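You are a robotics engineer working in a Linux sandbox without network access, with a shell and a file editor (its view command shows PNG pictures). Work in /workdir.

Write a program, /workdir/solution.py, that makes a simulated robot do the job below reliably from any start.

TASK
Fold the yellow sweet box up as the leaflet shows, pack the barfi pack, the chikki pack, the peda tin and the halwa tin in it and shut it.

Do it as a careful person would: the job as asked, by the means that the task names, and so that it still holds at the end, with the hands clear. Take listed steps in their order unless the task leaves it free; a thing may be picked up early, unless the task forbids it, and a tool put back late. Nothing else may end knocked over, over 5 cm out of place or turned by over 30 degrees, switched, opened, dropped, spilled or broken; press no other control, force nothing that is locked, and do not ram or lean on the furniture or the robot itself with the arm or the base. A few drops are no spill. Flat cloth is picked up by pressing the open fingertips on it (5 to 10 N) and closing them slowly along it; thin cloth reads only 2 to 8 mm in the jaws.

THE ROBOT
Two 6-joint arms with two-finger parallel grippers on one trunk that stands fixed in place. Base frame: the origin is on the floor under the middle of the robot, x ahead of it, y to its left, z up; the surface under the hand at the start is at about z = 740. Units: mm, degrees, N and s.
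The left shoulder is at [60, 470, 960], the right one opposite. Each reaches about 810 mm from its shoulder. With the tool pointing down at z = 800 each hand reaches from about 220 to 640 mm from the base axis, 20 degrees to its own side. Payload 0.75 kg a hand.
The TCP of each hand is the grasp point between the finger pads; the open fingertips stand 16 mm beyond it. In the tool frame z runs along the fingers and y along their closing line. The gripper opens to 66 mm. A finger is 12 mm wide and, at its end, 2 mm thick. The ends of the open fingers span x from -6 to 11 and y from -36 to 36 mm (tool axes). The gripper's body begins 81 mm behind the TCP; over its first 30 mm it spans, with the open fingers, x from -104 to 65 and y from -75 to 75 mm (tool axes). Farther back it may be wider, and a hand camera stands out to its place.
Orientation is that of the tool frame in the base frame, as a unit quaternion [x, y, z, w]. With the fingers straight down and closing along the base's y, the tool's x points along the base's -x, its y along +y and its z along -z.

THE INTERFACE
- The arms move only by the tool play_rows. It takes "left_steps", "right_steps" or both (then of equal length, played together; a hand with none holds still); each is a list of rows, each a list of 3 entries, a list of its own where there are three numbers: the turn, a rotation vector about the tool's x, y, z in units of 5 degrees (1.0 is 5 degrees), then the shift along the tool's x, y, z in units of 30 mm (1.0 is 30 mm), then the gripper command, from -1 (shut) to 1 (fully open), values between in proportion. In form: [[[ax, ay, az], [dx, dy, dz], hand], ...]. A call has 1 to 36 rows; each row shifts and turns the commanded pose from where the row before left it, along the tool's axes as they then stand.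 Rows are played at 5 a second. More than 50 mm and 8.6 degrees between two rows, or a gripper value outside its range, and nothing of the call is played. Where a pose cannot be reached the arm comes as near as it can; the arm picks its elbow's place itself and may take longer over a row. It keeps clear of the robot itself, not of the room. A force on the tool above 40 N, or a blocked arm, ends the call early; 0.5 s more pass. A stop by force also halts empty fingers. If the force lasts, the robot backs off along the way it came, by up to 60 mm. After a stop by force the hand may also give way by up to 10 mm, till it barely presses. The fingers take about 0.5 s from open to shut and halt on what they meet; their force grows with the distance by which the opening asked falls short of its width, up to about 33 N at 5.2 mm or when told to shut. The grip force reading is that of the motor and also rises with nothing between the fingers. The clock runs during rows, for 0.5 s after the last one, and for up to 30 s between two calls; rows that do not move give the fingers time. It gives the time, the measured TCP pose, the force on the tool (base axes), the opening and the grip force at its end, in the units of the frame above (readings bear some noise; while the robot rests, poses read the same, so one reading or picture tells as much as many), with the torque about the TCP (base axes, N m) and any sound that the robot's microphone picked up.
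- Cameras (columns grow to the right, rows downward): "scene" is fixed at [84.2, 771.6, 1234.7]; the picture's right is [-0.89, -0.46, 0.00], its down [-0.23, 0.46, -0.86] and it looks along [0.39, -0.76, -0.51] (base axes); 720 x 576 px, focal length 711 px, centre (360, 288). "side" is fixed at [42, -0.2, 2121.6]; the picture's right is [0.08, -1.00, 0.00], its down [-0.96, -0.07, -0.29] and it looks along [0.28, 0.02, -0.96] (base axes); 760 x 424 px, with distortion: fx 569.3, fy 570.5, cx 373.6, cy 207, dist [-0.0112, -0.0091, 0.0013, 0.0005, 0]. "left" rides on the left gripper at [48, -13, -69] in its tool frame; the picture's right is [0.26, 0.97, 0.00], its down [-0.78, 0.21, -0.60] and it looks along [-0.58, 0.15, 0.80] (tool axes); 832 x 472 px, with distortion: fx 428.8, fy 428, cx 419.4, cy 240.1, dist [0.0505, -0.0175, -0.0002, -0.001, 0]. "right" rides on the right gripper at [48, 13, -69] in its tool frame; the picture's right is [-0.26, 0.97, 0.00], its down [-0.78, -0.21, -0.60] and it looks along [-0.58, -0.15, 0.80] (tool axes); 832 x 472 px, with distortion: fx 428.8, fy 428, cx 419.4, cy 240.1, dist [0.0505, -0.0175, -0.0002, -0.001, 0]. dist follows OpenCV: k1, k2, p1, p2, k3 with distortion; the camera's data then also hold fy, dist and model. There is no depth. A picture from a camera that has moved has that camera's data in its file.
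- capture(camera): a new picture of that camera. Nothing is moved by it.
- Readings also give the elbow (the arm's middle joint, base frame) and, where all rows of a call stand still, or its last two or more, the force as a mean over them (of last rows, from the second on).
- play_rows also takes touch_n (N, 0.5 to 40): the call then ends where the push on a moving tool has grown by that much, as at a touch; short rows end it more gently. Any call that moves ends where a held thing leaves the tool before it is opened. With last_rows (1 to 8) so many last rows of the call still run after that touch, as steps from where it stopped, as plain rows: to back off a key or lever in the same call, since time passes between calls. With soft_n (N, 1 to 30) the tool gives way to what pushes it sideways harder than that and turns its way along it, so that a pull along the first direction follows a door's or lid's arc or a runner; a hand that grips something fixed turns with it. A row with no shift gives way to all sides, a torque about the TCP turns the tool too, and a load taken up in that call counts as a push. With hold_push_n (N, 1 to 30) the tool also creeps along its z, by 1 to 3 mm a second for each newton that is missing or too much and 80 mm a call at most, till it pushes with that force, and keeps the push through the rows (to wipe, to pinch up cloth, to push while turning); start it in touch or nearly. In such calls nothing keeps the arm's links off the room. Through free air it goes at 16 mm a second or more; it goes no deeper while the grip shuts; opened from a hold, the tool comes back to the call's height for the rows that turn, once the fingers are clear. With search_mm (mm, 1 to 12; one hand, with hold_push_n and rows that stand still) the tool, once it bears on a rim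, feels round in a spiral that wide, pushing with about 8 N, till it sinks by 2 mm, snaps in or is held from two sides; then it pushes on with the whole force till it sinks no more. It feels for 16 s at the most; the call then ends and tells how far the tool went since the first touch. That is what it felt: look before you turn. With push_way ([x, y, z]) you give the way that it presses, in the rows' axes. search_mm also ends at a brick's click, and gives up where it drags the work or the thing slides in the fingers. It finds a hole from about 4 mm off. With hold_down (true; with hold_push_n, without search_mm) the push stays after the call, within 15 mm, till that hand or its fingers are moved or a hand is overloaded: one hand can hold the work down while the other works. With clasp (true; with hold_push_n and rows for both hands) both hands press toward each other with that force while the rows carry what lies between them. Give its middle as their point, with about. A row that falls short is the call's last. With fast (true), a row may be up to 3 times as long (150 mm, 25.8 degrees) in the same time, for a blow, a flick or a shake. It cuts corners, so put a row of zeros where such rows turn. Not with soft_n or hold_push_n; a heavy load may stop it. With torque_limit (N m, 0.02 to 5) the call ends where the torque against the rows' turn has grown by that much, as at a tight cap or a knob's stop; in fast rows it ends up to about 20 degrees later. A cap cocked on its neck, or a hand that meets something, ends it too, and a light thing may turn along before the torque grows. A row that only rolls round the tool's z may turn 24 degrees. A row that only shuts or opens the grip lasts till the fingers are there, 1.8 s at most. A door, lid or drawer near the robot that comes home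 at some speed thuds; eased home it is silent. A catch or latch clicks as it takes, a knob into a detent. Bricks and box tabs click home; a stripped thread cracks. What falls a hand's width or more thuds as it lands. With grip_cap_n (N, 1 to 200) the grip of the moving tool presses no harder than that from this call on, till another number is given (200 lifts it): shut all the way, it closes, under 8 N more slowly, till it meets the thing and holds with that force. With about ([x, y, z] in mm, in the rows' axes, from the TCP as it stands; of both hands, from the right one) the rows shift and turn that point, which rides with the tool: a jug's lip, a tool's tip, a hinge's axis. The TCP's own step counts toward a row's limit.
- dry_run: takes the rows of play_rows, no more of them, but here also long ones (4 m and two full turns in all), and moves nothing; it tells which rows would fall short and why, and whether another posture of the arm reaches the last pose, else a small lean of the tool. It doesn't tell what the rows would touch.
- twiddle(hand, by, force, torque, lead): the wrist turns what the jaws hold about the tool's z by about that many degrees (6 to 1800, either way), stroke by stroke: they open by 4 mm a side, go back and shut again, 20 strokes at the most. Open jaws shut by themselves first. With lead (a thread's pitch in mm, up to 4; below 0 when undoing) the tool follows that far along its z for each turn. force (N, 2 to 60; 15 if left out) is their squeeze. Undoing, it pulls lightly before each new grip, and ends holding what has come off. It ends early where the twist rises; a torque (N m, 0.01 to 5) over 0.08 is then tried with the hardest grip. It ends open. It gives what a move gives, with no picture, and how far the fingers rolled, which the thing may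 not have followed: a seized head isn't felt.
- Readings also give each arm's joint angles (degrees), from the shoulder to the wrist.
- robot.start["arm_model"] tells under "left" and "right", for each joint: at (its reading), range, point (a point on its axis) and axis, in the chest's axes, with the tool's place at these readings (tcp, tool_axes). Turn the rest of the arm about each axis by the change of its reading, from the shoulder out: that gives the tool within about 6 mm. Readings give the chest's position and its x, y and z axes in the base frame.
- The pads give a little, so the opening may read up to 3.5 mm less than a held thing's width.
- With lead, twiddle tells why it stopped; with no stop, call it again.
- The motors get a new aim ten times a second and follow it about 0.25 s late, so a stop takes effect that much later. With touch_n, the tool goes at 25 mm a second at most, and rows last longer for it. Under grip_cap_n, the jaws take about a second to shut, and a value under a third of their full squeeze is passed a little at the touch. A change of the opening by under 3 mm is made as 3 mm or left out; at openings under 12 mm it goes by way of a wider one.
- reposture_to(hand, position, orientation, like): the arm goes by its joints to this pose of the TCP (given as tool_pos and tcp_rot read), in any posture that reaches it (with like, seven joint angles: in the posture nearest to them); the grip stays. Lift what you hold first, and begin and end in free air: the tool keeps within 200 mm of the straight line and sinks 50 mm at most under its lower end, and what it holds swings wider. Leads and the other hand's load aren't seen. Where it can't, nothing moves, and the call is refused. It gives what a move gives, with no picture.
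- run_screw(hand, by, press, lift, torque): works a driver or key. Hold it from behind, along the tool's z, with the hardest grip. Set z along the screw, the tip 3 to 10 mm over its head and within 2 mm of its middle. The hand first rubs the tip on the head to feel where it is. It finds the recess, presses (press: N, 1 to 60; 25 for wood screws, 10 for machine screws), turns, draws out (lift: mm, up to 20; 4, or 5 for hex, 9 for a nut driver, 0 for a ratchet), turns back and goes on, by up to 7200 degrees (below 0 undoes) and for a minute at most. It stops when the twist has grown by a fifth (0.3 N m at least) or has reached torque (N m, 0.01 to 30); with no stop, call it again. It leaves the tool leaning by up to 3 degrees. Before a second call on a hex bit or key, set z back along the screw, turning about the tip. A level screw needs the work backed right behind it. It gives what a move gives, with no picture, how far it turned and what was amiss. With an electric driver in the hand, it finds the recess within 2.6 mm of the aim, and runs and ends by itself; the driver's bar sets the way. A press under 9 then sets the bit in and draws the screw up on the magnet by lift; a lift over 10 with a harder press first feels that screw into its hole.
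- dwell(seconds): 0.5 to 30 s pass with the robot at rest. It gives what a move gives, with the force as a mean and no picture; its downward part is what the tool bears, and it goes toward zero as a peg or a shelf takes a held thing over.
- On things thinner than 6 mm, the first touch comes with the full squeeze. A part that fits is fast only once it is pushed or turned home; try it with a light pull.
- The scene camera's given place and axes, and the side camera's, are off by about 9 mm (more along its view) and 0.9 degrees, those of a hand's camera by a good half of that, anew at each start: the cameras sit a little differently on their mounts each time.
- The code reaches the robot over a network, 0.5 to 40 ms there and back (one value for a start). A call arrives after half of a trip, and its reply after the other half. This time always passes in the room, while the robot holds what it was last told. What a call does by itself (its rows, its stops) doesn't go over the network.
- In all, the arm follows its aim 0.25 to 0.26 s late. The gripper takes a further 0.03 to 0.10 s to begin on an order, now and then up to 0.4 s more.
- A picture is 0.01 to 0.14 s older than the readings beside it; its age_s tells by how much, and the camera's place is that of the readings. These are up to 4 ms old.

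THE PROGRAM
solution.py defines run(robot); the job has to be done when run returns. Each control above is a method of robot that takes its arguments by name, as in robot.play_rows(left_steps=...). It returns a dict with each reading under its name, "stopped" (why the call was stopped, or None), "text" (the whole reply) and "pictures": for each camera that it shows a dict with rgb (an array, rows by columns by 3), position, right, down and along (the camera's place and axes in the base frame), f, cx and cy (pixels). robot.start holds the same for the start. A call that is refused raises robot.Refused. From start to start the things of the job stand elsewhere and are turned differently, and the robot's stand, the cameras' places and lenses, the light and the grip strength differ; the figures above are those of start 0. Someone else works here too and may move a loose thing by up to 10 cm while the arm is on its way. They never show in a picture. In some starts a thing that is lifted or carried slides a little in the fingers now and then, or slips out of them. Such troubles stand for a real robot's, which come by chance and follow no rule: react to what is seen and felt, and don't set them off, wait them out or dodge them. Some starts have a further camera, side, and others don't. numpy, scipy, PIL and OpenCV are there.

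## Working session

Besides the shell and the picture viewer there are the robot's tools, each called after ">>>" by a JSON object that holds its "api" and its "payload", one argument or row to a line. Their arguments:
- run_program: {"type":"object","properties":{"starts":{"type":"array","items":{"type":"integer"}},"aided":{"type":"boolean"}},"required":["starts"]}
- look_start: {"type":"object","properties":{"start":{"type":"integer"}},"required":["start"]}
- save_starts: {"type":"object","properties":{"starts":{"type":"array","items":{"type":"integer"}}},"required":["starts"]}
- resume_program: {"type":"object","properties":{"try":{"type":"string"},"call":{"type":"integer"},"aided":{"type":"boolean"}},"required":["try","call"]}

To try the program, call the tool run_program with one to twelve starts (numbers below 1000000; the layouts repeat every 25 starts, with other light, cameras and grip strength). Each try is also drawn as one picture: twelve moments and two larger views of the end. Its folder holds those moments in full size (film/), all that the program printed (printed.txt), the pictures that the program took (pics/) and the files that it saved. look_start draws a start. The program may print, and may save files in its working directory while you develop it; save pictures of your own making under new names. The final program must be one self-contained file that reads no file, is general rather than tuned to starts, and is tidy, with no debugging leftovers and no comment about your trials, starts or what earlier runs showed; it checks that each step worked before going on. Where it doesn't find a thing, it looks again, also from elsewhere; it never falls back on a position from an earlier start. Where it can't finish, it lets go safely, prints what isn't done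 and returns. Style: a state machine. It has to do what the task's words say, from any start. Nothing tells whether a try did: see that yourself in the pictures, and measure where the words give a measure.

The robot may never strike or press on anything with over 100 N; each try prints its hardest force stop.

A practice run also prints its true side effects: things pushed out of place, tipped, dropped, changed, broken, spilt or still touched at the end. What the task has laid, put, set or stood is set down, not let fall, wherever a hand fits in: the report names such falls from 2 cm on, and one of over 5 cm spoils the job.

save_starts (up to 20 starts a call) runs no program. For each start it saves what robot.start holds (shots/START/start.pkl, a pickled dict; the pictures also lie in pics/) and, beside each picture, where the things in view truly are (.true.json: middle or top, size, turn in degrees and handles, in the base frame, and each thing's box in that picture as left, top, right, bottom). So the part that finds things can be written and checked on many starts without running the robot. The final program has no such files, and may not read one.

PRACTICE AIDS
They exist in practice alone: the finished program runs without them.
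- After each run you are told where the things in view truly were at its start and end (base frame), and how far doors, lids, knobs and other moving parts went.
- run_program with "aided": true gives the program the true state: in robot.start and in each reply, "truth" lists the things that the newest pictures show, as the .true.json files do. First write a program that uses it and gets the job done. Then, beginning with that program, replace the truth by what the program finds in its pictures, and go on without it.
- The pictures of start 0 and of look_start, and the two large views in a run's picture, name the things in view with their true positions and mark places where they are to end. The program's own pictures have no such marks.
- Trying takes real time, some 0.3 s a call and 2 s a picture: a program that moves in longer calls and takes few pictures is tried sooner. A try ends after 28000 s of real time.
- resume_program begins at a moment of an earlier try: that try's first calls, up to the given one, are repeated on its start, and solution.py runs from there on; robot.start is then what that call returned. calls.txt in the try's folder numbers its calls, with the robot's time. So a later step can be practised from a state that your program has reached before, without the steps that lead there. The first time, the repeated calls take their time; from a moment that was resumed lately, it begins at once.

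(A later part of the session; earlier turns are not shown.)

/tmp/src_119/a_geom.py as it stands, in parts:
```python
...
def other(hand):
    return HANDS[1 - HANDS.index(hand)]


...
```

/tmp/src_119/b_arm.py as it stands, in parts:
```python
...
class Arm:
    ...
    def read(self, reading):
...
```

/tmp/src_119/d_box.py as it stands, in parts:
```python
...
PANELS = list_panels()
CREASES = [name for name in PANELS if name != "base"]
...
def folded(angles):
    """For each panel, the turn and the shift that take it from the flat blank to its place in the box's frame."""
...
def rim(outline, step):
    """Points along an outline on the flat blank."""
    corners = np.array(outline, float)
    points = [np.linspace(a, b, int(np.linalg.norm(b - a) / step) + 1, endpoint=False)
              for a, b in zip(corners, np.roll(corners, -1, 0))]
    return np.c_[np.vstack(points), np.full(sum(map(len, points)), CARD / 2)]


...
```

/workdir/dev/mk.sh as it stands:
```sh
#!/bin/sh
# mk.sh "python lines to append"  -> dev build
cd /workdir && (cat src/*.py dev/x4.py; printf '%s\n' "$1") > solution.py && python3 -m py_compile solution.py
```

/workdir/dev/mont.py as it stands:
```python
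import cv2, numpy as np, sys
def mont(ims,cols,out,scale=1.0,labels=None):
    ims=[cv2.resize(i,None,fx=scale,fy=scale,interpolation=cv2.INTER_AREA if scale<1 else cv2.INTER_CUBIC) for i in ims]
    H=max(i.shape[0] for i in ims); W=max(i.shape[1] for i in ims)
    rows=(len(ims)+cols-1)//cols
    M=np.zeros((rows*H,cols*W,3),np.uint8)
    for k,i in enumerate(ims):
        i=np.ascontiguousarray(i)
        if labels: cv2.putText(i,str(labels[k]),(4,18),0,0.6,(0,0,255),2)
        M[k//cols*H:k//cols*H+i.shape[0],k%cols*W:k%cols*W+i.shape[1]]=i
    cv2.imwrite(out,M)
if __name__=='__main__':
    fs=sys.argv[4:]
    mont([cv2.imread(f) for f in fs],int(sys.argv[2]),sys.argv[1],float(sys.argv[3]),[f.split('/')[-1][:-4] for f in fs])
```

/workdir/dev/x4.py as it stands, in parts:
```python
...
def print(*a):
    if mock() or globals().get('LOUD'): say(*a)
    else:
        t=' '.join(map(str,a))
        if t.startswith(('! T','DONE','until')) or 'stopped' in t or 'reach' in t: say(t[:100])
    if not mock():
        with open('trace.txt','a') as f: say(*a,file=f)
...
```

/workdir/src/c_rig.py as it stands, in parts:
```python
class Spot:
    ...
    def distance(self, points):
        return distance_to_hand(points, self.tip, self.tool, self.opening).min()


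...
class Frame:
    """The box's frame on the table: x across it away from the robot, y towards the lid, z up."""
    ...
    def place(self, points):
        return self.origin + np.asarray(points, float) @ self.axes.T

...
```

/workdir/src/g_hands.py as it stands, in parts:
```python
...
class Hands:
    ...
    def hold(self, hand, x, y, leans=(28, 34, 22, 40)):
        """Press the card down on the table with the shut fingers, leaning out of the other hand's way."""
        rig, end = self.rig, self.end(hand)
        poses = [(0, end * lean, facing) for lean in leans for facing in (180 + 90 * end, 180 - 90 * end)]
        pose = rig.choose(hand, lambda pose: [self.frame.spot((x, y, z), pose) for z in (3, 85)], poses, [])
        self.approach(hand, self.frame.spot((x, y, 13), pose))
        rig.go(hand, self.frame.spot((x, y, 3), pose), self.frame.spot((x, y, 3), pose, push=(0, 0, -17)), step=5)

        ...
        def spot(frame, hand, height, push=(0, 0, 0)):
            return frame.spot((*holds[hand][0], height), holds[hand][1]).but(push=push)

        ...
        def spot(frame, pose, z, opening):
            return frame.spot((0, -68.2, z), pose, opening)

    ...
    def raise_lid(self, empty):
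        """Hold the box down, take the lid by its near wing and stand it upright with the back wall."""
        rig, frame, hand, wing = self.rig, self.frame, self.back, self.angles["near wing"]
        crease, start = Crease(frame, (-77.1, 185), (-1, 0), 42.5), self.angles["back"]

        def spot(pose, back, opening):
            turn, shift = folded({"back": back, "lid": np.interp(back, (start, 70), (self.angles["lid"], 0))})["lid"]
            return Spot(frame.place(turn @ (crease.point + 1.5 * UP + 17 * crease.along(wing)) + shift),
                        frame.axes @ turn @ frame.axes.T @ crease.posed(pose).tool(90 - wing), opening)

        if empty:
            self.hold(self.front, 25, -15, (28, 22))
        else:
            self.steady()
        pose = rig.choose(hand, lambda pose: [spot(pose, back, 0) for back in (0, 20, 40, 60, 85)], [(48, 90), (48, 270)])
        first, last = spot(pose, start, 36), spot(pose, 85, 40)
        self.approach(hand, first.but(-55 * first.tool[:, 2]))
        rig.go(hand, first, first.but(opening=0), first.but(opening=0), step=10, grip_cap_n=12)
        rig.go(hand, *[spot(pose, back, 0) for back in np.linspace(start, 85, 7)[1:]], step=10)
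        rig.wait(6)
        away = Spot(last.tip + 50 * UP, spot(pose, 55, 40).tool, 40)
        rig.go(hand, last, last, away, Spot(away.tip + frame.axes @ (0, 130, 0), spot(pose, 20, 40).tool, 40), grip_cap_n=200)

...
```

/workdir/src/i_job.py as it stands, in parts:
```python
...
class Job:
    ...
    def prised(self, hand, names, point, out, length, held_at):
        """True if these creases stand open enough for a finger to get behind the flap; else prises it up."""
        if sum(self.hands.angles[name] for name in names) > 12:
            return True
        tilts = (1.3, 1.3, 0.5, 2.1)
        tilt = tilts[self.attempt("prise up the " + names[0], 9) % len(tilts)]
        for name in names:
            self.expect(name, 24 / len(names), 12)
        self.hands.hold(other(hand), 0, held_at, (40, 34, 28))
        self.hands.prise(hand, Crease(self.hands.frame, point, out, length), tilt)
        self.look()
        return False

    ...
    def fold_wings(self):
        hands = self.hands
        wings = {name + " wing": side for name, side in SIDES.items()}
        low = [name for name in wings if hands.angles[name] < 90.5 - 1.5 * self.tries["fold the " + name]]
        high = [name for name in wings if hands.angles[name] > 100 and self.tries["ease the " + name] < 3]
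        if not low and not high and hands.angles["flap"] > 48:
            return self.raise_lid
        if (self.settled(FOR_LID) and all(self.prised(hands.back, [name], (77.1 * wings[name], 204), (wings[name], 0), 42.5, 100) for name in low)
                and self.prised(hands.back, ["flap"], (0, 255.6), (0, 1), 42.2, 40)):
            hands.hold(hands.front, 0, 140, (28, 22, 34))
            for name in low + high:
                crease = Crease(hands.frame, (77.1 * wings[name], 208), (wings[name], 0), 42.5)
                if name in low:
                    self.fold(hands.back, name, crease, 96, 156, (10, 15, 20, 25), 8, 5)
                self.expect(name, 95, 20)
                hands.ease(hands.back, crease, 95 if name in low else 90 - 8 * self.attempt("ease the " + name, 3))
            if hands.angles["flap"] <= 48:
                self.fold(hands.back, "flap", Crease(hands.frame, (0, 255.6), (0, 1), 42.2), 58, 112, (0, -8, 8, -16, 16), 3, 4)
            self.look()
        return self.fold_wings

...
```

>>> {"api": "run_program", "payload": {
  "starts": [19,20,21,22,23,24],
  "aided": true
}}

```text
start 19: the program ran to its end; ended at 1633 s after 649 calls; force stops 1, the hardest at 40 N; side effects: none; picture: runs/127_start19/film.png
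truly, at the start (base frame, mm): yellow sweet box middle [470.0, -41.0, 741.0], turned -162.0 degrees; barfi pack middle [378.0, -393.0, 751.0], turned 90.0 degrees; yellow sweet box inside top [470.0, -43.0, 743.0], turned -162.0 degrees; chikki pack middle [384.0, -482.0, 750.0], turned -2.0 degrees; peda tin middle [494.0, 317.0, 751.0], turned -177.0 degrees; halwa tin middle [378.0, 230.0, 751.0], turned -83.0 degrees; yellow sweet box inner wall middle [421.0, 105.0, 741.0], turned to -0.0 degrees (shut 90.0, open 0.0); yellow sweet box right front ear middle [338.0, 18.0, 741.0], turned to -0.0 degrees (shut 90.0, open 0.0); yellow sweet box wall top middle [430.0, 78.0, 741.0], turned to -0.0 degrees (shut 90.0, open 0.0); yellow sweet box front wall middle [439.0, 51.0, 741.0], turned to -0.0 degrees (shut 90.0, open 0.0); yellow sweet box right side middle [368.0, -75.0, 741.0], turned to -0.0 degrees (shut 90.0, open 0.0); yellow sweet box right back ear middle [398.0, -167.0, 741.0], turned to 0.0 degrees (shut 90.0, open 0.0); yellow sweet box left front ear middle [541.0, 85.0, 741.0], turned to -0.0 degrees (shut 90.0, open 0.0); yellow sweet box right lid wing middle [439.0, -254.0, 741.0], turned to 0.0 degrees (shut 90.0, open 0.0); yellow sweet box back wall middle [500.0, -134.0, 741.0], turned to -0.0 degrees (shut 90.0, open 0.0); yellow sweet box left side middle [572.0, -8.0, 741.0], turned to -0.0 degrees (shut 90.0, open 0.0)
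truly, at the end (base frame, mm): yellow sweet box middle [372.0, -7.0, 741.0], turned 179.0 degrees; yellow sweet box inside top [372.0, -9.0, 743.0], turned 179.0 degrees; chikki pack middle [336.0, 10.0, 753.0], turned -1.0 degrees; peda tin middle [404.0, -46.0, 754.0], turned -178.0 degrees; halwa tin middle [341.0, -44.0, 754.0], turned -83.0 degrees; yellow sweet box back wall middle [371.0, -80.0, 767.0], turned to 88.8 degrees (shut 90.0, open 0.0); yellow sweet box wall top middle [373.0, 61.0, 793.0], turned to 80.2 degrees (shut 90.0, open 0.0); yellow sweet box left back ear middle [424.0, -77.0, 767.0], turned to 89.6 degrees (shut 90.0, open 0.0); yellow sweet box right back ear middle [318.0, -75.0, 767.0], turned to 89.5 degrees (shut 90.0, open 0.0); yellow sweet box front wall middle [373.0, 64.0, 767.0], turned to 89.5 degrees (shut 90.0, open 0.0); yellow sweet box inner wall middle [373.0, 57.0, 768.0], turned to 98.9 degrees (shut 90.0, open 0.0); yellow sweet box left front ear middle [425.0, 60.0, 767.0], turned to 89.6 degrees (shut 90.0, open 0.0); yellow sweet box right front ear middle [320.0, 62.0, 767.0], turned to 89.6 degrees (shut 90.0, open 0.0); yellow sweet box lid flap middle [373.0, 53.0, 770.0], turned to 88.2 degrees (shut 90.0, open 0.0); yellow sweet box lid middle [372.0, -13.0, 792.0], turned to 91.8 degrees (shut 90.0, open 0.0); yellow sweet box left lid wing middle [446.0, -12.0, 773.0], turned to 97.6 degrees (shut 90.0, open 0.0)
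truly, parts that move: yellow sweet box inner wall turns from 90 (shut) to 0 (open) degrees: -0 at the start, -0 to 134.6 on the way, 98.9 at the end; yellow sweet box right front ear turns from 90 (shut) to 0 (open) degrees: -0 at the start, -68.7 to 172 on the way, 89.6 at the end; yellow sweet box wall top turns from 90 (shut) to 0 (open) degrees: -0 at the start, -0 to 95 on the way, 80.2 at the end; yellow sweet box front wall turns from 90 (shut) to 0 (open) degrees: -0 at the start, -0.2 to 90.6 on the way, 89.5 at the end; yellow sweet box right side turns from 90 (shut) to 0 (open) degrees: -0 at the start, -0 to 157.9 on the way, 88.7 at the end; yellow sweet box right back ear turns from 90 (shut) to 0 (open) degrees: 0 at the start, -68.7 to 166.6 on the way, 89.5 at the end; yellow sweet box left front ear turns from 90 (shut) to 0 (open) degrees: -0 at the start, -30.2 to 171.1 on the way, 89.6 at the end; yellow sweet box right lid wing turns from 90 (shut) to 0 (open) degrees: 0 at the start, 0 to 162.9 on the way, 95 at the end
224 fold_ear >> stopped in row 23 (left hand): the held thing left the tool; the commanded pose is n
281 seat >> stopped in row 3 (left hand): the held thing left the tool; the commanded pose is now th
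390 travel >> stopped in row 17 (left hand): the force on the tool passed its limit at 40 N (the rea
DONE 649 t=1633 {'bring the box to its place of work': 5, 'prise up the far side': 2, 'prise up the

start 20: the program ran to its end; ended at 1497 s after 596 calls; force stops 0; side effects: none; picture: runs/127_start20/film.png
truly, at the start (base frame, mm): yellow sweet box middle [408.0, -51.0, 741.0], turned -15.0 degrees; barfi pack middle [351.0, -342.0, 751.0], turned -12.0 degrees; yellow sweet box inside top [409.0, -50.0, 743.0], turned -15.0 degrees; chikki pack middle [542.0, -381.0, 750.0], turned -22.0 degrees; peda tin middle [412.0, 337.0, 751.0], turned 67.0 degrees; halwa tin middle [623.0, 347.0, 751.0], turned 53.0 degrees; yellow sweet box left back ear middle [331.0, 70.0, 741.0], turned to 0.0 degrees (shut 90.0, open 0.0); yellow sweet box left lid wing middle [366.0, 160.0, 741.0], turned to 0.0 degrees (shut 90.0, open 0.0); yellow sweet box back wall middle [434.0, 42.0, 741.0], turned to -0.0 degrees (shut 90.0, open 0.0); yellow sweet box lid middle [458.0, 131.0, 741.0], turned to 0.0 degrees (shut 90.0, open 0.0); yellow sweet box left side middle [305.0, -23.0, 741.0], turned to -0.0 degrees (shut 90.0, open 0.0); yellow sweet box lid flap middle [481.0, 215.0, 741.0], turned to 0.0 degrees (shut 90.0, open 0.0); yellow sweet box left front ear middle [279.0, -117.0, 741.0], turned to -0.0 degrees (shut 90.0, open 0.0); yellow sweet box front wall middle [382.0, -145.0, 741.0], turned to -0.0 degrees (shut 90.0, open 0.0); yellow sweet box wall top middle [375.0, -173.0, 741.0], turned to -0.0 degrees (shut 90.0, open 0.0); yellow sweet box inner wall middle [367.0, -200.0, 741.0], turned to -0.0 degrees (shut 90.0, open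 0.0)
truly, at the end (base frame, mm): yellow sweet box middle [376.0, 0.0, 741.0], turned 1.0 degrees; barfi pack middle [412.0, -15.0, 754.0], turned 2.0 degrees; yellow sweet box inside top [376.0, 2.0, 743.0], turned 1.0 degrees; chikki pack middle [341.0, -17.0, 753.0], turned 3.0 degrees; peda tin middle [411.0, 37.0, 754.0], turned 69.0 degrees; halwa tin middle [345.0, 33.0, 754.0], turned 55.0 degrees; yellow sweet box wall top middle [378.0, -68.0, 792.0], turned to 92.9 degrees (shut 90.0, open 0.0); yellow sweet box back wall middle [374.0, 73.0, 767.0], turned to 87.5 degrees (shut 90.0, open 0.0); yellow sweet box right back ear middle [427.0, 70.0, 767.0], turned to 89.4 degrees (shut 90.0, open 0.0); yellow sweet box front wall middle [378.0, -71.0, 767.0], turned to 89.5 degrees (shut 90.0, open 0.0); yellow sweet box left back ear middle [321.0, 68.0, 767.0], turned to 89.4 degrees (shut 90.0, open 0.0); yellow sweet box left front ear middle [325.0, -69.0, 767.0], turned to 89.6 degrees (shut 90.0, open 0.0); yellow sweet box inner wall middle [377.0, -64.0, 767.0], turned to 86.6 degrees (shut 90.0, open 0.0); yellow sweet box lid flap middle [377.0, -60.0, 772.0], turned to 87.1 degrees (shut 90.0, open 0.0); yellow sweet box right front ear middle [430.0, -67.0, 767.0], turned to 89.6 degrees (shut 90.0, open 0.0); yellow sweet box lid middle [376.0, 8.0, 793.0], turned to 92.2 degrees (shut 90.0, open 0.0)
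truly, parts that move: yellow sweet box left back ear turns from 90 (shut) to 0 (open) degrees: 0 at the start, -72.4 to 164.3 on the way, 89.4 at the end; yellow sweet box left lid wing turns from 90 (shut) to 0 (open) degrees: 0 at the start, 0 to 162.8 on the way, 93.9 at the end; yellow sweet box back wall turns from 90 (shut) to 0 (open) degrees: -0 at the start, -1.9 to 90.5 on the way, 87.5 at the end; yellow sweet box lid turns from 90 (shut) to 0 (open) degrees: 0 at the start, -1.3 to 92.3 on the way, 92.2 at the end; yellow sweet box left side turns from 90 (shut) to 0 (open) degrees: -0 at the start, -0 to 159 on the way, 89.6 at the end; yellow sweet box lid flap turns from 90 (shut) to 0 (open) degrees: 0 at the start, 0 to 110.2 on the way, 87.1 at the end; yellow sweet box left front ear turns from 90 (shut) to 0 (open) degrees: -0 at the start, -72.5 to 172 on the way, 89.6 at the end; yellow sweet box front wall turns from 90 (shut) to 0 (open) degrees: -0 at the start, -0.2 to 90.6 on the way, 89.5 at the end
289 seat >> stopped in row 5 (right hand): the held thing left the tool; the commanded pose is now t
DONE 596 t=1497 {'find the flat box': 3, 'bring the box to its place of work': 4, 'prise up the near

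start 21: the program ran to its end; ended at 1380 s after 555 calls; force stops 0; side effects: none; picture: runs/127_start21/film.png
truly, at the start (base frame, mm): yellow sweet box middle [370.0, -77.0, 741.0], turned 7.0 degrees; barfi pack middle [404.0, -307.0, 751.0], turned 23.0 degrees; yellow sweet box inside top [369.0, -75.0, 743.0], turned 7.0 degrees; chikki pack middle [509.0, -328.0, 750.0], turned 89.0 degrees; peda tin middle [336.0, 309.0, 751.0], turned 85.0 degrees; halwa tin middle [435.0, 345.0, 751.0], turned 28.0 degrees; yellow sweet box lid middle [346.0, 111.0, 741.0], turned to -0.0 degrees (shut 90.0, open 0.0); yellow sweet box lid flap middle [336.0, 198.0, 741.0], turned to 0.0 degrees (shut 90.0, open 0.0); yellow sweet box left lid wing middle [251.0, 103.0, 741.0], turned to 0.0 degrees (shut 90.0, open 0.0); yellow sweet box back wall middle [358.0, 20.0, 741.0], turned to -0.0 degrees (shut 90.0, open 0.0); yellow sweet box right lid wing middle [442.0, 126.0, 741.0], turned to 0.0 degrees (shut 90.0, open 0.0); yellow sweet box left front ear middle [275.0, -186.0, 741.0], turned to -0.0 degrees (shut 90.0, open 0.0); yellow sweet box left back ear middle [252.0, 6.0, 741.0], turned to 0.0 degrees (shut 90.0, open 0.0); yellow sweet box front wall middle [382.0, -173.0, 741.0], turned to -0.0 degrees (shut 90.0, open 0.0); yellow sweet box left side middle [263.0, -90.0, 741.0], turned to -0.0 degrees (shut 90.0, open 0.0); yellow sweet box wall top middle [385.0, -202.0, 741.0], turned to -0.0 degrees (shut 90.0, open 0.0)
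truly, at the end (base frame, mm): yellow sweet box middle [370.0, 0.0, 741.0], turned -1.0 degrees; yellow sweet box inside top [370.0, 1.0, 743.0], turned -1.0 degrees; chikki pack middle [327.0, -18.0, 753.0], turned 179.0 degrees; halwa tin middle [341.0, 36.0, 754.0], turned 29.0 degrees; yellow sweet box wall top middle [370.0, -69.0, 792.0], turned to 93.0 degrees (shut 90.0, open 0.0); yellow sweet box back wall middle [371.0, 72.0, 767.0], turned to 87.6 degrees (shut 90.0, open 0.0); yellow sweet box right back ear middle [424.0, 68.0, 767.0], turned to 89.5 degrees (shut 90.0, open 0.0); yellow sweet box left back ear middle [318.0, 69.0, 767.0], turned to 89.5 degrees (shut 90.0, open 0.0); yellow sweet box front wall middle [370.0, -72.0, 767.0], turned to 89.5 degrees (shut 90.0, open 0.0); yellow sweet box right front ear middle [422.0, -69.0, 767.0], turned to 89.6 degrees (shut 90.0, open 0.0); yellow sweet box inner wall middle [370.0, -65.0, 767.0], turned to 86.2 degrees (shut 90.0, open 0.0); yellow sweet box left front ear middle [317.0, -68.0, 767.0], turned to 89.6 degrees (shut 90.0, open 0.0); yellow sweet box lid flap middle [370.0, -60.0, 768.0], turned to 85.8 degrees (shut 90.0, open 0.0); yellow sweet box lid middle [370.0, 7.0, 791.0], turned to 93.9 degrees (shut 90.0, open 0.0); yellow sweet box right lid wing middle [447.0, 3.0, 771.0], turned to 92.3 degrees (shut 90.0, open 0.0); yellow sweet box left lid wing middle [294.0, 5.0, 771.0], turned to 92.1 degrees (shut 90.0, open 0.0)
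truly, parts that move: yellow sweet box lid turns from 90 (shut) to 0 (open) degrees: -0 at the start, -1.1 to 95.1 on the way, 93.9 at the end; yellow sweet box lid flap turns from 90 (shut) to 0 (open) degrees: 0 at the start, 0 to 114.2 on the way, 85.8 at the end; yellow sweet box left lid wing turns from 90 (shut) to 0 (open) degrees: 0 at the start, 0 to 163.2 on the way, 92.1 at the end; yellow sweet box back wall turns from 90 (shut) to 0 (open) degrees: -0 at the start, -2.1 to 90.5 on the way, 87.6 at the end; yellow sweet box right lid wing turns from 90 (shut) to 0 (open) degrees: 0 at the start, 0 to 169.4 on the way, 92.3 at the end; yellow sweet box left front ear turns from 90 (shut) to 0 (open) degrees: -0 at the start, -69.9 to 170.3 on the way, 89.6 at the end; yellow sweet box left back ear turns from 90 (shut) to 0 (open) degrees: 0 at the start, -69.9 to 172 on the way, 89.5 at the end; yellow sweet box front wall turns from 90 (shut) to 0 (open) degrees: -0 at the start, -0.2 to 90.6 on the way, 89.5 at the end
266 seat >> stopped in row 3 (right hand): the held thing left the tool; the commanded pose is now t
DONE 555 t=1380 {'bring the box to its place of work': 3, 'prise up the near side': 2, 'prise up the

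start 22: the program ran to its end; ended at 1355 s after 533 calls; force stops 0; side effects: none; picture: runs/127_start22/film.png
truly, at the start (base frame, mm): yellow sweet box middle [469.0, -41.0, 741.0], turned -175.0 degrees; barfi pack middle [353.0, -371.0, 751.0], turned 134.0 degrees; yellow sweet box inside top [469.0, -43.0, 743.0], turned -175.0 degrees; chikki pack middle [470.0, -476.0, 750.0], turned 173.0 degrees; peda tin middle [383.0, 290.0, 751.0], turned 2.0 degrees; halwa tin middle [601.0, 261.0, 751.0], turned -42.0 degrees; yellow sweet box right front ear middle [354.0, 47.0, 741.0], turned to -0.0 degrees (shut 90.0, open 0.0); yellow sweet box inner wall middle [456.0, 113.0, 741.0], turned to -0.0 degrees (shut 90.0, open 0.0); yellow sweet box wall top middle [458.0, 85.0, 741.0], turned to -0.0 degrees (shut 90.0, open 0.0); yellow sweet box right lid wing middle [390.0, -241.0, 741.0], turned to 0.0 degrees (shut 90.0, open 0.0); yellow sweet box front wall middle [461.0, 56.0, 741.0], turned to -0.0 degrees (shut 90.0, open 0.0); yellow sweet box lid middle [485.0, -229.0, 741.0], turned to 0.0 degrees (shut 90.0, open 0.0); yellow sweet box lid flap middle [493.0, -317.0, 741.0], turned to 0.0 degrees (shut 90.0, open 0.0); yellow sweet box right side middle [362.0, -50.0, 741.0], turned to -0.0 degrees (shut 90.0, open 0.0); yellow sweet box right back ear middle [371.0, -147.0, 741.0], turned to 0.0 degrees (shut 90.0, open 0.0); yellow sweet box back wall middle [478.0, -138.0, 741.0], turned to -0.0 degrees (shut 90.0, open 0.0)
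truly, at the end (base frame, mm): yellow sweet box middle [373.0, -5.0, 741.0], turned -180.0 degrees; barfi pack middle [410.0, 13.0, 754.0], turned -180.0 degrees; yellow sweet box inside top [373.0, -6.0, 743.0], turned -180.0 degrees; chikki pack middle [339.0, 12.0, 753.0], turned -180.0 degrees; halwa tin middle [341.0, -42.0, 754.0], turned -41.0 degrees; yellow sweet box wall top middle [373.0, 64.0, 793.0], turned to 88.6 degrees (shut 90.0, open 0.0); yellow sweet box back wall middle [373.0, -77.0, 767.0], turned to 87.5 degrees (shut 90.0, open 0.0); yellow sweet box left back ear middle [426.0, -73.0, 767.0], turned to 89.4 degrees (shut 90.0, open 0.0); yellow sweet box front wall middle [373.0, 67.0, 767.0], turned to 89.5 degrees (shut 90.0, open 0.0); yellow sweet box right back ear middle [320.0, -73.0, 767.0], turned to 89.4 degrees (shut 90.0, open 0.0); yellow sweet box left front ear middle [425.0, 64.0, 767.0], turned to 89.6 degrees (shut 90.0, open 0.0); yellow sweet box inner wall middle [373.0, 60.0, 767.0], turned to 91.3 degrees (shut 90.0, open 0.0); yellow sweet box lid flap middle [373.0, 56.0, 772.0], turned to 86.7 degrees (shut 90.0, open 0.0); yellow sweet box right front ear middle [320.0, 64.0, 767.0], turned to 89.6 degrees (shut 90.0, open 0.0); yellow sweet box lid middle [373.0, -12.0, 793.0], turned to 92.2 degrees (shut 90.0, open 0.0); yellow sweet box left lid wing middle [450.0, -9.0, 774.0], turned to 89.9 degrees (shut 90.0, open 0.0)
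truly, parts that move: yellow sweet box right front ear turns from 90 (shut) to 0 (open) degrees: -0 at the start, -70.5 to 172 on the way, 89.6 at the end; yellow sweet box inner wall turns from 90 (shut) to 0 (open) degrees: -0 at the start, -0 to 134.7 on the way, 91.3 at the end; yellow sweet box wall top turns from 90 (shut) to 0 (open) degrees: -0 at the start, -0 to 90.3 on the way, 88.6 at the end; yellow sweet box right lid wing turns from 90 (shut) to 0 (open) degrees: 0 at the start, 0 to 158.3 on the way, 92.9 at the end; yellow sweet box front wall turns from 90 (shut) to 0 (open) degrees: -0 at the start, -0.2 to 90.6 on the way, 89.5 at the end; yellow sweet box lid turns from 90 (shut) to 0 (open) degrees: 0 at the start, -1.5 to 92.3 on the way, 92.2 at the end; yellow sweet box lid flap turns from 90 (shut) to 0 (open) degrees: 0 at the start, 0 to 112.7 on the way, 86.7 at the end; yellow sweet box right side turns from 90 (shut) to 0 (open) degrees: -0 at the start, -0 to 158.4 on the way, 89.1 at the end
258 seat >> stopped in row 1 (left hand): the held thing left the tool; the commanded pose is now th
DONE 533 t=1355 {'find the flat box': 3, 'bring the box to its place of work': 3, 'prise up the far

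start 23: the program ran to its end; ended at 1487 s after 603 calls; force stops 0; side effects: none; picture: runs/127_start23/film.png
truly, at the start (base frame, mm): yellow sweet box middle [348.0, -36.0, 741.0], turned -27.0 degrees; barfi pack middle [401.0, -352.0, 751.0], turned -51.0 degrees; yellow sweet box inside top [348.0, -34.0, 743.0], turned -27.0 degrees; chikki pack middle [495.0, -313.0, 750.0], turned 141.0 degrees; peda tin middle [483.0, 292.0, 751.0], turned -30.0 degrees; halwa tin middle [294.0, 324.0, 751.0], turned -160.0 degrees; yellow sweet box left back ear middle [297.0, 99.0, 741.0], turned to 0.0 degrees (shut 90.0, open 0.0); yellow sweet box right front ear middle [398.0, -171.0, 741.0], turned to -0.0 degrees (shut 90.0, open 0.0); yellow sweet box left lid wing middle [350.0, 180.0, 741.0], turned to 0.0 degrees (shut 90.0, open 0.0); yellow sweet box back wall middle [392.0, 51.0, 741.0], turned to -0.0 degrees (shut 90.0, open 0.0); yellow sweet box lid middle [434.0, 133.0, 741.0], turned to -0.0 degrees (shut 90.0, open 0.0); yellow sweet box left side middle [252.0, 13.0, 741.0], turned to -0.0 degrees (shut 90.0, open 0.0); yellow sweet box inner wall middle [277.0, -173.0, 741.0], turned to -0.0 degrees (shut 90.0, open 0.0); yellow sweet box wall top middle [290.0, -148.0, 741.0], turned to -0.0 degrees (shut 90.0, open 0.0); yellow sweet box right side middle [443.0, -84.0, 741.0], turned to -0.0 degrees (shut 90.0, open 0.0); yellow sweet box front wall middle [303.0, -122.0, 741.0], turned to -0.0 degrees (shut 90.0, open 0.0)
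truly, at the end (base frame, mm): yellow sweet box middle [366.0, 13.0, 741.0], turned 0.0 degrees; barfi pack middle [401.0, -4.0, 754.0], turned 0.0 degrees; yellow sweet box inside top [366.0, 15.0, 743.0], turned 0.0 degrees; halwa tin middle [335.0, 46.0, 754.0], turned -161.0 degrees; yellow sweet box back wall middle [365.0, 86.0, 767.0], turned to 87.9 degrees (shut 90.0, open 0.0); yellow sweet box wall top middle [366.0, -55.0, 792.0], turned to 92.7 degrees (shut 90.0, open 0.0); yellow sweet box right back ear middle [419.0, 82.0, 767.0], turned to 89.5 degrees (shut 90.0, open 0.0); yellow sweet box left back ear middle [312.0, 81.0, 767.0], turned to 89.5 degrees (shut 90.0, open 0.0); yellow sweet box front wall middle [366.0, -59.0, 767.0], turned to 89.5 degrees (shut 90.0, open 0.0); yellow sweet box right front ear middle [418.0, -55.0, 767.0], turned to 89.6 degrees (shut 90.0, open 0.0); yellow sweet box inner wall middle [366.0, -52.0, 767.0], turned to 86.5 degrees (shut 90.0, open 0.0); yellow sweet box left front ear middle [313.0, -55.0, 767.0], turned to 89.6 degrees (shut 90.0, open 0.0); yellow sweet box lid flap middle [366.0, -47.0, 765.0], turned to 84.8 degrees (shut 90.0, open 0.0); yellow sweet box lid middle [366.0, 20.0, 789.0], turned to 94.9 degrees (shut 90.0, open 0.0); yellow sweet box right lid wing middle [440.0, 18.0, 770.0], turned to 98.9 degrees (shut 90.0, open 0.0); yellow sweet box left lid wing middle [290.0, 18.0, 770.0], turned to 93.0 degrees (shut 90.0, open 0.0)
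truly, parts that move: yellow sweet box left back ear turns from 90 (shut) to 0 (open) degrees: 0 at the start, -66.7 to 167 on the way, 89.5 at the end; yellow sweet box right front ear turns from 90 (shut) to 0 (open) degrees: -0 at the start, -29.9 to 171.3 on the way, 89.6 at the end; yellow sweet box left lid wing turns from 90 (shut) to 0 (open) degrees: 0 at the start, 0 to 163.1 on the way, 93 at the end; yellow sweet box back wall turns from 90 (shut) to 0 (open) degrees: -0 at the start, -2.5 to 90.5 on the way, 87.9 at the end; yellow sweet box lid turns from 90 (shut) to 0 (open) degrees: -0 at the start, -1.2 to 94.9 on the way, 94.9 at the end; yellow sweet box left side turns from 90 (shut) to 0 (open) degrees: -0 at the start, -0 to 157.3 on the way, 89.6 at the end; yellow sweet box inner wall turns from 90 (shut) to 0 (open) degrees: -0 at the start, -0.1 to 133.9 on the way, 86.5 at the end; yellow sweet box wall top turns from 90 (shut) to 0 (open) degrees: -0 at the start, -0 to 95 on the way, 92.7 at the end
313 seat >> stopped in row 1 (right hand): the held thing left the tool; the commanded pose is now t
DONE 603 t=1487 {'bring the box to its place of work': 4, 'prise up the inner': 2, 'prise up the far

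start 24: the program ran to its end; ended at 1455 s after 573 calls; force stops 1, the hardest at 40 N; side effects: none; picture: runs/127_start24/film.png
truly, at the start (base frame, mm): yellow sweet box middle [435.0, -86.0, 741.0], turned -6.0 degrees; barfi pack middle [534.0, -425.0, 751.0], turned 9.0 degrees; yellow sweet box inside top [436.0, -84.0, 743.0], turned -6.0 degrees; chikki pack middle [413.0, -314.0, 750.0], turned 46.0 degrees; peda tin middle [403.0, 358.0, 751.0], turned 86.0 degrees; halwa tin middle [282.0, 283.0, 751.0], turned 31.0 degrees; yellow sweet box left lid wing middle [361.0, 116.0, 741.0], turned to 0.0 degrees (shut 90.0, open 0.0); yellow sweet box left back ear middle [340.0, 22.0, 741.0], turned to 0.0 degrees (shut 90.0, open 0.0); yellow sweet box lid middle [456.0, 102.0, 741.0], turned to -0.0 degrees (shut 90.0, open 0.0); yellow sweet box back wall middle [446.0, 11.0, 741.0], turned to -0.0 degrees (shut 90.0, open 0.0); yellow sweet box lid flap middle [466.0, 189.0, 741.0], turned to 0.0 degrees (shut 90.0, open 0.0); yellow sweet box left side middle [329.0, -74.0, 741.0], turned to -0.0 degrees (shut 90.0, open 0.0); yellow sweet box inner wall middle [418.0, -240.0, 741.0], turned to -0.0 degrees (shut 90.0, open 0.0); yellow sweet box wall top middle [421.0, -212.0, 741.0], turned to -0.0 degrees (shut 90.0, open 0.0); yellow sweet box front wall middle [425.0, -183.0, 741.0], turned to -0.0 degrees (shut 90.0, open 0.0); yellow sweet box right lid wing middle [552.0, 94.0, 741.0], turned to 0.0 degrees (shut 90.0, open 0.0)
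truly, at the end (base frame, mm): yellow sweet box middle [377.0, 1.0, 741.0], turned 0.0 degrees; barfi pack middle [412.0, -14.0, 754.0], turned 0.0 degrees; yellow sweet box inside top [377.0, 2.0, 743.0], turned 0.0 degrees; chikki pack middle [341.0, -18.0, 753.0], turned 0.0 degrees; peda tin middle [410.0, 38.0, 754.0], turned 86.0 degrees; halwa tin middle [346.0, 38.0, 754.0], turned 33.0 degrees; yellow sweet box wall top middle [377.0, -68.0, 793.0], turned to 84.1 degrees (shut 90.0, open 0.0); yellow sweet box back wall middle [377.0, 73.0, 767.0], turned to 87.5 degrees (shut 90.0, open 0.0); yellow sweet box front wall middle [377.0, -71.0, 767.0], turned to 89.5 degrees (shut 90.0, open 0.0); yellow sweet box right back ear middle [430.0, 69.0, 767.0], turned to 89.4 degrees (shut 90.0, open 0.0); yellow sweet box left back ear middle [323.0, 69.0, 767.0], turned to 89.4 degrees (shut 90.0, open 0.0); yellow sweet box inner wall middle [377.0, -65.0, 768.0], turned to 96.3 degrees (shut 90.0, open 0.0); yellow sweet box lid flap middle [377.0, -60.0, 773.0], turned to 86.5 degrees (shut 90.0, open 0.0); yellow sweet box right front ear middle [430.0, -68.0, 767.0], turned to 89.6 degrees (shut 90.0, open 0.0); yellow sweet box left front ear middle [325.0, -68.0, 767.0], turned to 89.6 degrees (shut 90.0, open 0.0); yellow sweet box lid middle [377.0, 8.0, 793.0], turned to 91.9 degrees (shut 90.0, open 0.0)
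truly, parts that move: yellow sweet box left lid wing turns from 90 (shut) to 0 (open) degrees: 0 at the start, 0 to 159.4 on the way, 92.2 at the end; yellow sweet box left back ear turns from 90 (shut) to 0 (open) degrees: 0 at the start, -71.6 to 165.8 on the way, 89.4 at the end; yellow sweet box lid turns from 90 (shut) to 0 (open) degrees: -0 at the start, -0.5 to 92 on the way, 91.9 at the end; yellow sweet box back wall turns from 90 (shut) to 0 (open) degrees: -0 at the start, -1.6 to 90.5 on the way, 87.5 at the end; yellow sweet box lid flap turns from 90 (shut) to 0 (open) degrees: 0 at the start, 0 to 112.8 on the way, 86.5 at the end; yellow sweet box left side turns from 90 (shut) to 0 (open) degrees: -0 at the start, -0 to 158.8 on the way, 88.7 at the end; yellow sweet box inner wall turns from 90 (shut) to 0 (open) degrees: -0 at the start, -0 to 133.6 on the way, 96.3 at the end; yellow sweet box wall top turns from 90 (shut) to 0 (open) degrees: -0 at the start, -0 to 95 on the way, 84.1 at the end
320 hold >> stopped in row 6 (right hand): the force on the tool passed its limit at 40 N (the readi
DONE 573 t=1455 {'find the flat box': 3, 'bring the box to its place of work': 3, 'prise up the far
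```

```bash
cd /workdir; cut -c1-190 runs/127_start19/trace.txt | sed -n 1,200p | grep -v peer | grep -v above | head -60; echo; cut -c1-190 runs/127_start24/trace.txt | grep -v peer | grep -v above | head -42
```

```text
4 == calibrate t=7
67 == find_sweets t=164
68 == view_sweets t=164
82 look 0.93 [468 -41 18] e-1.7,-0.5,0.2
82 == fold_sides t=197
102 look 0.93 [469 -41 18] e-1.5,-0.3,0.2
112 look 0.91 [401 21 5] e-2.0,0.2,0.2
126 look 0.92 [401 21 5] e-1.8,-0.2,0.2 to=9(2) in=6(15)
140 look 0.92 [401 21 5] e-2.1,0.0,0.2 ns=22(22)
154 look 0.90 [401 22 6] e-1.2,-0.3,-0.3 fs=7(8)
168 look 0.90 [401 22 6] e-1.4,0.2,-0.2 fs=26(26)
191 look 0.93 [400 22 7] e-1.0,-0.3,-0.4 to=13(2) in=2(15) fs=87(87) ffe=-14(-14) fbe=-14(-14) ns=93(93) nfe=-37(-37) nbe=-38(-37)
201 look 0.93 [393 29 2] e-1.5,-0.4,0.3
201 == fold_ears t=495
217 look 0.94 [394 25 4] e-1.4,-0.5,0.3 ffe=90(89)
224 fold_ear >> stopped in row 23 (left hand): the held thing left the tool; the commanded pose is now the measured one
237 look 0.94 [394 23 3] e-2.1,-1.1,-0.3 ns=88(87) nfe=97(97) nbe=-25(-24)
252 look 0.95 [395 25 4] e-2.0,-0.9,-0.2 nbe=76(86)
268 look 0.94 [392 28 1] e-1.1,-0.8,0.2 ffe=94(89) fbe=78(90) nbe=72(86)
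268 == roll_front t=678
281 seat >> stopped in row 3 (left hand): the held thing left the tool; the commanded pose is now the measured one
290 seat >> heard: click, click
305 look 0.99 [394 28 1] e-1.4,-1.2,-0.1 fr=90(90) to=72(93) in=65(87) ffe=85(90) nfe=85(90) nbe=83(86)
305 == fold_wings t=755
315 look 0.99 [398 58 -1] e-1.7,-2.2,0.3 to=90(91) in=90(88) ffe=90(90) fbe=83(89) nfe=90(90)
329 look 0.98 [397 60 -1] e-2.1,-1.5,-0.1 to=90(95) in=90(85) fbe=85(89)
343 look 0.99 [397 61 -1] e-1.4,-1.5,-0.3 fs=90(90) nbe=80(86)
357 look 0.98 [396 61 -2] e-1.0,-1.8,-0.5
371 look 0.99 [395 63 -2] e-2.0,-2.2,0.3 nw=28(28)
386 look 0.99 [394 63 -2] e-2.0,-1.8,-0.2 fw=10(11)
390 travel >> stopped in row 17 (left hand): the force on the tool passed its limit at 40 N (the readings are from after the
398 look 0.98 [395 66 -3] e-1.9,-2.1,-0.0 nbe=74(78)
413 look 0.99 [394 67 -4] e-1.1,-1.7,0.3 fw=32(33)
427 look 0.98 [394 67 -4] e-1.3,-1.7,0.3 fl=25(27)
466 look 0.98 [398 66 -7] e-1.4,-2.4,0.4 fl=64(63) fw=83(82) nw=95(94)
476 look 0.99 [402 63 -0] e-1.6,-1.7,-0.4 fbe=80(87) nbe=79(78)
495 look 0.98 [402 64 -0] e-1.6,-1.7,-0.4 fw=98(98)
495 == raise_lid t=1228
505 look 0.98 [370 -15 -0] e-1.6,-1.3,-0.3
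519 look 0.98 [368 -9 -1] e-1.9,-0.8,0.4 to=90(79) in=90(100) ba=22(-2) li=9(11) fbe=61(88) nbe=72(78)
519 == pack t=1296
540 look 0.98 [369 -9 -1] e-1.2,-0.6,0.5 fbe=85(88) nbe=72(86)
566 look 0.99 [368 -8 -0] e-1.5,-0.5,0.5 fs=87(90) fbe=91(88) nbe=74(86)
593 look 0.99 [369 -9 -1] e-2.0,-0.6,0.3 fbe=83(88)
619 look 0.99 [369 -9 -1] e-1.9,-0.9,0.3
622 == shut t=1554
648 look 0.98 [371 -8 -1] e-1.4,-1.3,0.1 ba=90(89) li=90(92) fl=90(88) fs=93(90) ns=93(89) nbe=86(90)
DONE 649 t=1633 {'bring the box to its place of work': 5, 'prise up the far side': 2, 'prise up the near wing': 4, 'prise up the far wing': 3, 'fold the far wing': 2}

4 == find_blank t=8
11 == calibrate t=14
75 == find_sweets t=198
76 == view_sweets t=198
89 look 0.96 [433 -84 -6] e-2.0,1.9,0.1
89 == fold_sides t=221
109 look 0.96 [433 -84 -6] e-1.6,2.3,0.2
119 look 0.98 [408 -39 -0] e-3.3,1.5,0.9
133 look 0.96 [408 -38 0] e-2.1,2.0,0.0 to=9(2) in=6(16)
147 look 0.95 [408 -37 0] e-2.6,1.7,0.1 ns=21(21)
161 look 0.94 [407 -37 -0] e-2.7,2.5,0.8 fs=5(6)
175 look 0.94 [405 -38 -1] e-2.3,1.8,0.5 fs=23(23)
197 look 0.97 [403 -38 -2] e-2.1,1.8,0.5 to=14(1) in=1(16) fs=89(88) ffe=-21(-21) fbe=-21(-21) ns=94(93) nfe=-41(-39) nbe=-39(-39)
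197 == fold_ears t=494
213 look 0.96 [402 -36 -5] e-3.5,2.4,0.5 ffe=84(89)
228 look 0.94 [401 -34 -3] e-2.3,1.8,0.6 ns=88(87) nfe=93(88) nbe=-31(-31)
243 look 0.95 [400 -35 -4] e-3.4,3.0,0.7 nbe=74(86)
259 look 0.98 [399 -36 -2] e-2.4,2.7,0.9 fbe=75(90) nfe=88(88)
259 == roll_front t=673
280 seat >> heard: click, click
293 look 0.98 [398 -35 -2] e-2.7,3.4,-0.0 fr=87(89) to=74(91) in=117(88) fbe=82(89) nfe=85(90) nbe=78(85)
293 == fold_wings t=748
303 look 0.99 [402 -60 0] e-2.4,3.7,0.0 to=90(89) in=90(90) ffe=90(90) nfe=90(90)
317 look 0.99 [401 -62 -0] e-1.7,3.2,1.0 to=90(95) in=90(85) nw=4(3)
320 hold >> stopped in row 6 (right hand): the force on the tool passed its limit at 40 N (the readings are from after the
328 look 1.00 [401 -64 0] e-2.4,3.7,0.3 nbe=74(77)
342 look 1.00 [401 -65 0] e-1.8,3.8,0.3 nw=27(27)
356 look 0.99 [401 -66 1] e-2.4,3.9,0.5 fw=11(11)
370 look 0.99 [400 -67 1] e-2.2,3.3,1.0 fw=33(34)
384 look 0.99 [399 -67 1] e-3.0,3.7,1.0 fl=27(26)
422 look 0.98 [400 -68 2] e-1.7,3.3,0.9 fl=59(58) fbe=85(86) fw=92(91) nw=92(92)
422 == raise_lid t=1068
432 look 0.98 [373 15 0] e-2.7,3.2,0.1
446 look 0.98 [372 9 0] e-2.4,2.3,0.4 to=90(76) in=90(102) ba=21(21) li=11(11) fbe=74(88) nbe=70(77)
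446 == pack t=1139
467 look 0.98 [372 9 0] e-3.2,2.3,0.4 nbe=70(86)
491 look 0.99 [372 9 1] e-2.5,2.8,0.6 fbe=81(88)
516 look 0.99 [372 9 1] e-2.3,2.8,0.6 fbe=75(88)
543 look 0.98 [371 8 1] e-3.7,2.5,0.5
546 == shut t=1376
572 look 0.99 [374 3 1] e-3.0,2.5,0.6 to=90(84) in=90(96) ba=89(88) li=90(92) fl=109(86) fs=92(90) fbe=85(89) ns=92(89) nbe=85(89)
DONE 573 t=1455 {'find the flat box': 3, 'bring the box to its place of work': 3, 'prise up the far side': 2, 'prise up the near wing': 3, 'prise up the far wing': 2}
```

```bash
cd /workdir; grep -A1 -E "^(38[7-9]|39[0-2]) " runs/127_start19/log.txt | cut -c1-160; grep -A1 -E "^(30[4-7]|31[8-9]|32[0-1]) " runs/127_start24/log.txt | cut -c1-160; cat > /tmp/t6.py <<'E'
exec(open('/workdir/dev/lib.py').read())
fr=Frame(400,0,0,1)
A={n:90. for n in CREASES if n.endswith(('side','ear')) or n in('front','top','inner')}
P=folded(A)
def pts(names): return fr.place(np.vstack([rim(PANELS[n][3],2.0)@P[n][0].T+P[n][1] for n in names]))
ears=pts(['near back ear','far back ear']); wall=pts(['front','top','inner'])
for x,y,leans in ((0,100,(40,34,28)),(0,40,(40,34,28)),(0,140,(28,22,34)),(25,-15,(28,22)),(25,0,(28,22)),(25,5,(28,22)),(0,20,(40,34,28)),(0,30,(40,34,28)),(0,115,(40,34,28)),(0,125,(40,34,28)),(0,135,(40,34,28))):
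    print(x,y,[(l,[round(fr.spot((x,y,2),(0,-l,f)).distance(b)-1.5) for b in (ears,wall)]) for l in leans for f in (90,)], 'facing270',[round(fr.spot((x,y,2),(0,-leans[0],270)).distance(b)-1.5) for b in (ears,wall)])
E
python3 /tmp/t6.py
```

```text
387 play hold.approach.travel l F[-5  7  3] w0 g22 r F[ 4  0 -3] w66 g0
      l e[0.5 0.3 0.7]
388 play prised.hold.approach l F[-5  6  4] w0 g22 r F[ 3  0 -2] w66 g0
      l e[0.9 0.8 0.6]
389 play <genexpr>.prised.hold l F[ 4 -7 30] w0 g21 r F[ 3  0 -3] w66 g0
      l e[-2.2  1.2  2. ]
390 play prise.approach.travel l F[-3  2  3] w0 g2 r F[ 7  3 -4] w66 g0
      r e[-56.3  67.6  37.6]
391 play recover.let_go.let_go l F[ 7 -8 -5] w0 g0 r F[ 8  2 -4] w66 g0
      l e[-0.9 -1.2 -4.5]
392 play look.part.rise l F[ 2 -3 -4] w0 g0 r F[ 4  2 -3] w66 g0
      l e[-0.1 -2.7 -4.5]
304 play hold.approach.travel l F[ 5  0 -3] w66 g0 r F[-5 -6  1] w0 g25
      r e[-1.   0.8  1.5]
305 play prised.hold.approach l F[ 4  1 -2] w66 g0 r F[-6 -7  4] w0 g25
      r e[-0.6  0.8  2. ]
306 play <genexpr>.prised.hold l F[ 4 -1 -2] w66 g0 r F[ 1  3 31] w0 g24
      r e[-3.6  1.1  3.8]
307 play prise.approach.travel l F[-4  6  1] w66 g0 r F[ 1  3 33] w0 g25
      l e[ 0.1  0.7 -2.2]
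--
318 play hold.approach.travel l F[ 4  0 -4] w66 g0 r F[-6 -7  1] w0 g26
      r e[-1.9  0.   0.1]
319 play prised.hold.approach l F[ 4  0 -2] w66 g0 r F[-5 -6  4] w0 g26
      r e[-1.1  0.8  1.2]
320 play <genexpr>.prised.hold l F[ 0  1 -1] w66 g0 r F[0 1 1] w0 g0
      r e[-3.6  2.1  2.9]
321 play recover.let_go.let_go l F[-1  0  1] w66 g0 r F[ 7  8 -5] w0 g0
      r e[ 1.1 -1.5 -5. ]
0 100 [(40, [-1, -12]), (34, [-1, 3]), (28, [-1, 16])] facing270 [-1, 49]
0 40 [(40, [31, -8]), (34, [31, -2]), (28, [31, 6])] facing270 [31, 3]
0 140 [(28, [13, 52]), (22, [21, 65]), (34, [6, 36])] facing270 [3, 98]
25 -15 [(28, [75, -11]), (22, [66, -3])] facing270 [76, -11]
25 0 [(28, [61, 3]), (22, [56, 10])] facing270 [61, -6]
25 5 [(28, [56, 8]), (22, [53, 15])] facing270 [56, -8]
0 20 [(40, [48, 1]), (34, [47, 9]), (28, [47, 15])] facing270 [48, -10]
0 30 [(40, [39, -1]), (34, [39, 4]), (28, [38, 10])] facing270 [39, -4]
0 115 [(40, [-4, 0]), (34, [-4, 15]), (28, [-3, 30])] facing270 [-4, 64]
0 125 [(40, [-5, 9]), (34, [-3, 24]), (28, [3, 38])] facing270 [-5, 74]
0 135 [(40, [-4, 18]), (34, [2, 32]), (28, [9, 47])] facing270 [-4, 83]
```

```bash
cd /workdir; cat >> /tmp/t6.py <<'E'
print('back hand')
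A={n:90. for n in CREASES if n.endswith(('side','ear'))}; P=folded(A); ears=pts(['near back ear','far back ear'])
for y in (50,40,30,20): print(y,[(l,[round(fr.spot((0,y,2),(0,l,f)).distance(ears)-1.5) for f in (270,90)]) for l in (34,28,22)])
E
python3 /tmp/t6.py | tail -5; python3 - <<'E'
import glob,re,collections,numpy as np
D=collections.defaultdict(list)
for f in glob.glob('runs/127*/log.txt')+glob.glob('runs/118*/log.txt'):
    L=open(f).read().split('\n')
    for i,l in enumerate(L):
        m=re.match(r'\d+ play (\S+) l F\[(.*?)\] w(\d+) g\d+ r F\[(.*?)\]',l)
        if m:
            F=[np.array(m[k].split(),float) for k in (2,4)]
            D[m[1]].append(max(np.linalg.norm(x) for x in F))
for k,v in sorted(D.items(),key=lambda kv:-max(kv[1]))[:32]: print(k,len(v),np.percentile(v,[50,90,100]).round())
E
```

```text
back hand
50 [(34, [1, 1]), (28, [1, 1]), (22, [1, 1])]
40 [(34, [0, 0]), (28, [0, 0]), (22, [0, 0])]
30 [(34, [-2, -2]), (28, [-2, -2]), (22, [-1, -1])]
20 [(34, [-4, -4]), (28, [-2, -2]), (22, [4, 4])]
<genexpr>.prised.prise 329 [29. 32. 36.]
roll_front.seat 156 [12. 30. 36.]
<genexpr>.prised.hold 83 [28. 32. 36.]
prised.prise.approach 112 [26. 33. 35.]
prise.approach.travel 120 [26. 32. 35.]
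inner_wall_prised.prised.prise 68 [26. 29. 34.]
fold_wings.prised.prise 56 [25. 28. 32.]
roll_front.roll.hold 12 [24. 25. 30.]
roll_front.roll 48 [24. 26. 30.]
fold_sides.fold.fold 51 [24. 28. 30.]
roll_front.roll.approach 12 [24. 26. 30.]
roll.approach.travel 12 [24. 26. 29.]
fold_sides.settled.drag 79 [ 8. 21. 29.]
raise_lid.raise_lid.hold 12 [26. 27. 29.]
fold_ears.fold_ear.brace 48 [15. 23. 29.]
push_up.approach.travel 68 [23. 25. 28.]
fold_wings.prised.hold 14 [25. 28. 28.]
raise_lid.raise_lid 36 [25. 26. 27.]
fold.fold.push_up 128 [23. 26. 27.]
inner_wall_prised.prised.hold 17 [24. 27. 27.]
<module>.shut.shut 39 [11. 24. 27.]
raise_lid.approach.travel 12 [25. 26. 27.]
fold_wings.hold 18 [24. 25. 27.]
raise_lid.raise_lid.approach 12 [25. 26. 26.]
fold_wings.fold.fold 84 [24. 25. 26.]
ease.approach.travel 30 [24. 26. 26.]
fold.push_up.approach 68 [23. 25. 26.]
fold_wings.ease.approach 30 [24. 25. 26.]
push_up.approach.rise 24 [24. 25. 26.]
fold_wings.ease 30 [24. 25. 25.]
shut.shut 117 [11. 17. 25.]
fold_ears.fold_ear 100 [18. 21. 25.]
```

```bash
cd /workdir; python3 - <<'E'
p='src/g_hands.py'; s=open(p).read()
s=s.replace("self.hold(self.front, 25, -15, (28, 22))","self.hold(self.front, 25, 3, (26, 22))")
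s=s.replace("push=(0, 0, -17)), step=5)","push=(0, 0, -15)), step=5)")
open(p,'w').write(s)
p='src/i_job.py'; s=open(p).read()
s=s.replace("self.hands.hold(other(hand), 0, held_at, (40, 34, 28))","self.hands.hold(other(hand), 0, held_at, (28, 22) if self.locked else (40, 34, 28))")
s=s.replace("42.5, 100) for name in low)","42.5, 28) for name in low)").replace("42.2, 40)):","42.2, 28)):")
open(p,'w').write(s)
E
sh dev/mk.sh "STRICT=1"; tail -5 dev/scan2.py; python3 dev/scan2.py pack "[(370,15,0),(378,7,3),(362,23,-3)]" 2>&1 | tail; python3 dev/scan2.py lid "[(400,-60,0),(408,-68,3),(392,-52,-3)]" 2>&1 | tail
```

```text
    if ph!='walls': A.update({n:90. for n in CREASES if n.endswith(('side','ear')) or n in('front','top','inner')})
    if ph=='pack': A.update({'near wing':95,'far wing':95,'flap':60}); job.pack=job.shut
    job.state,end={'walls':(job.fold_sides,'fold_wings'),'lid':(job.fold_wings,'raise_lid'),'pack':(job.raise_lid,None)}[ph]
    while job.state and job.state.__name__!=end: job.state=job.state()
    print(x,y,yaw,' '.join('%s%.0f'%(k,v) for k,v in W.items() if v<3))
370 15 0 shut.h2
378 7 3 raise_lid.j-1 shut.h2
362 23 -3 shut.h2
400 -60 0 
408 -68 3 
392 -52 -3 
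```

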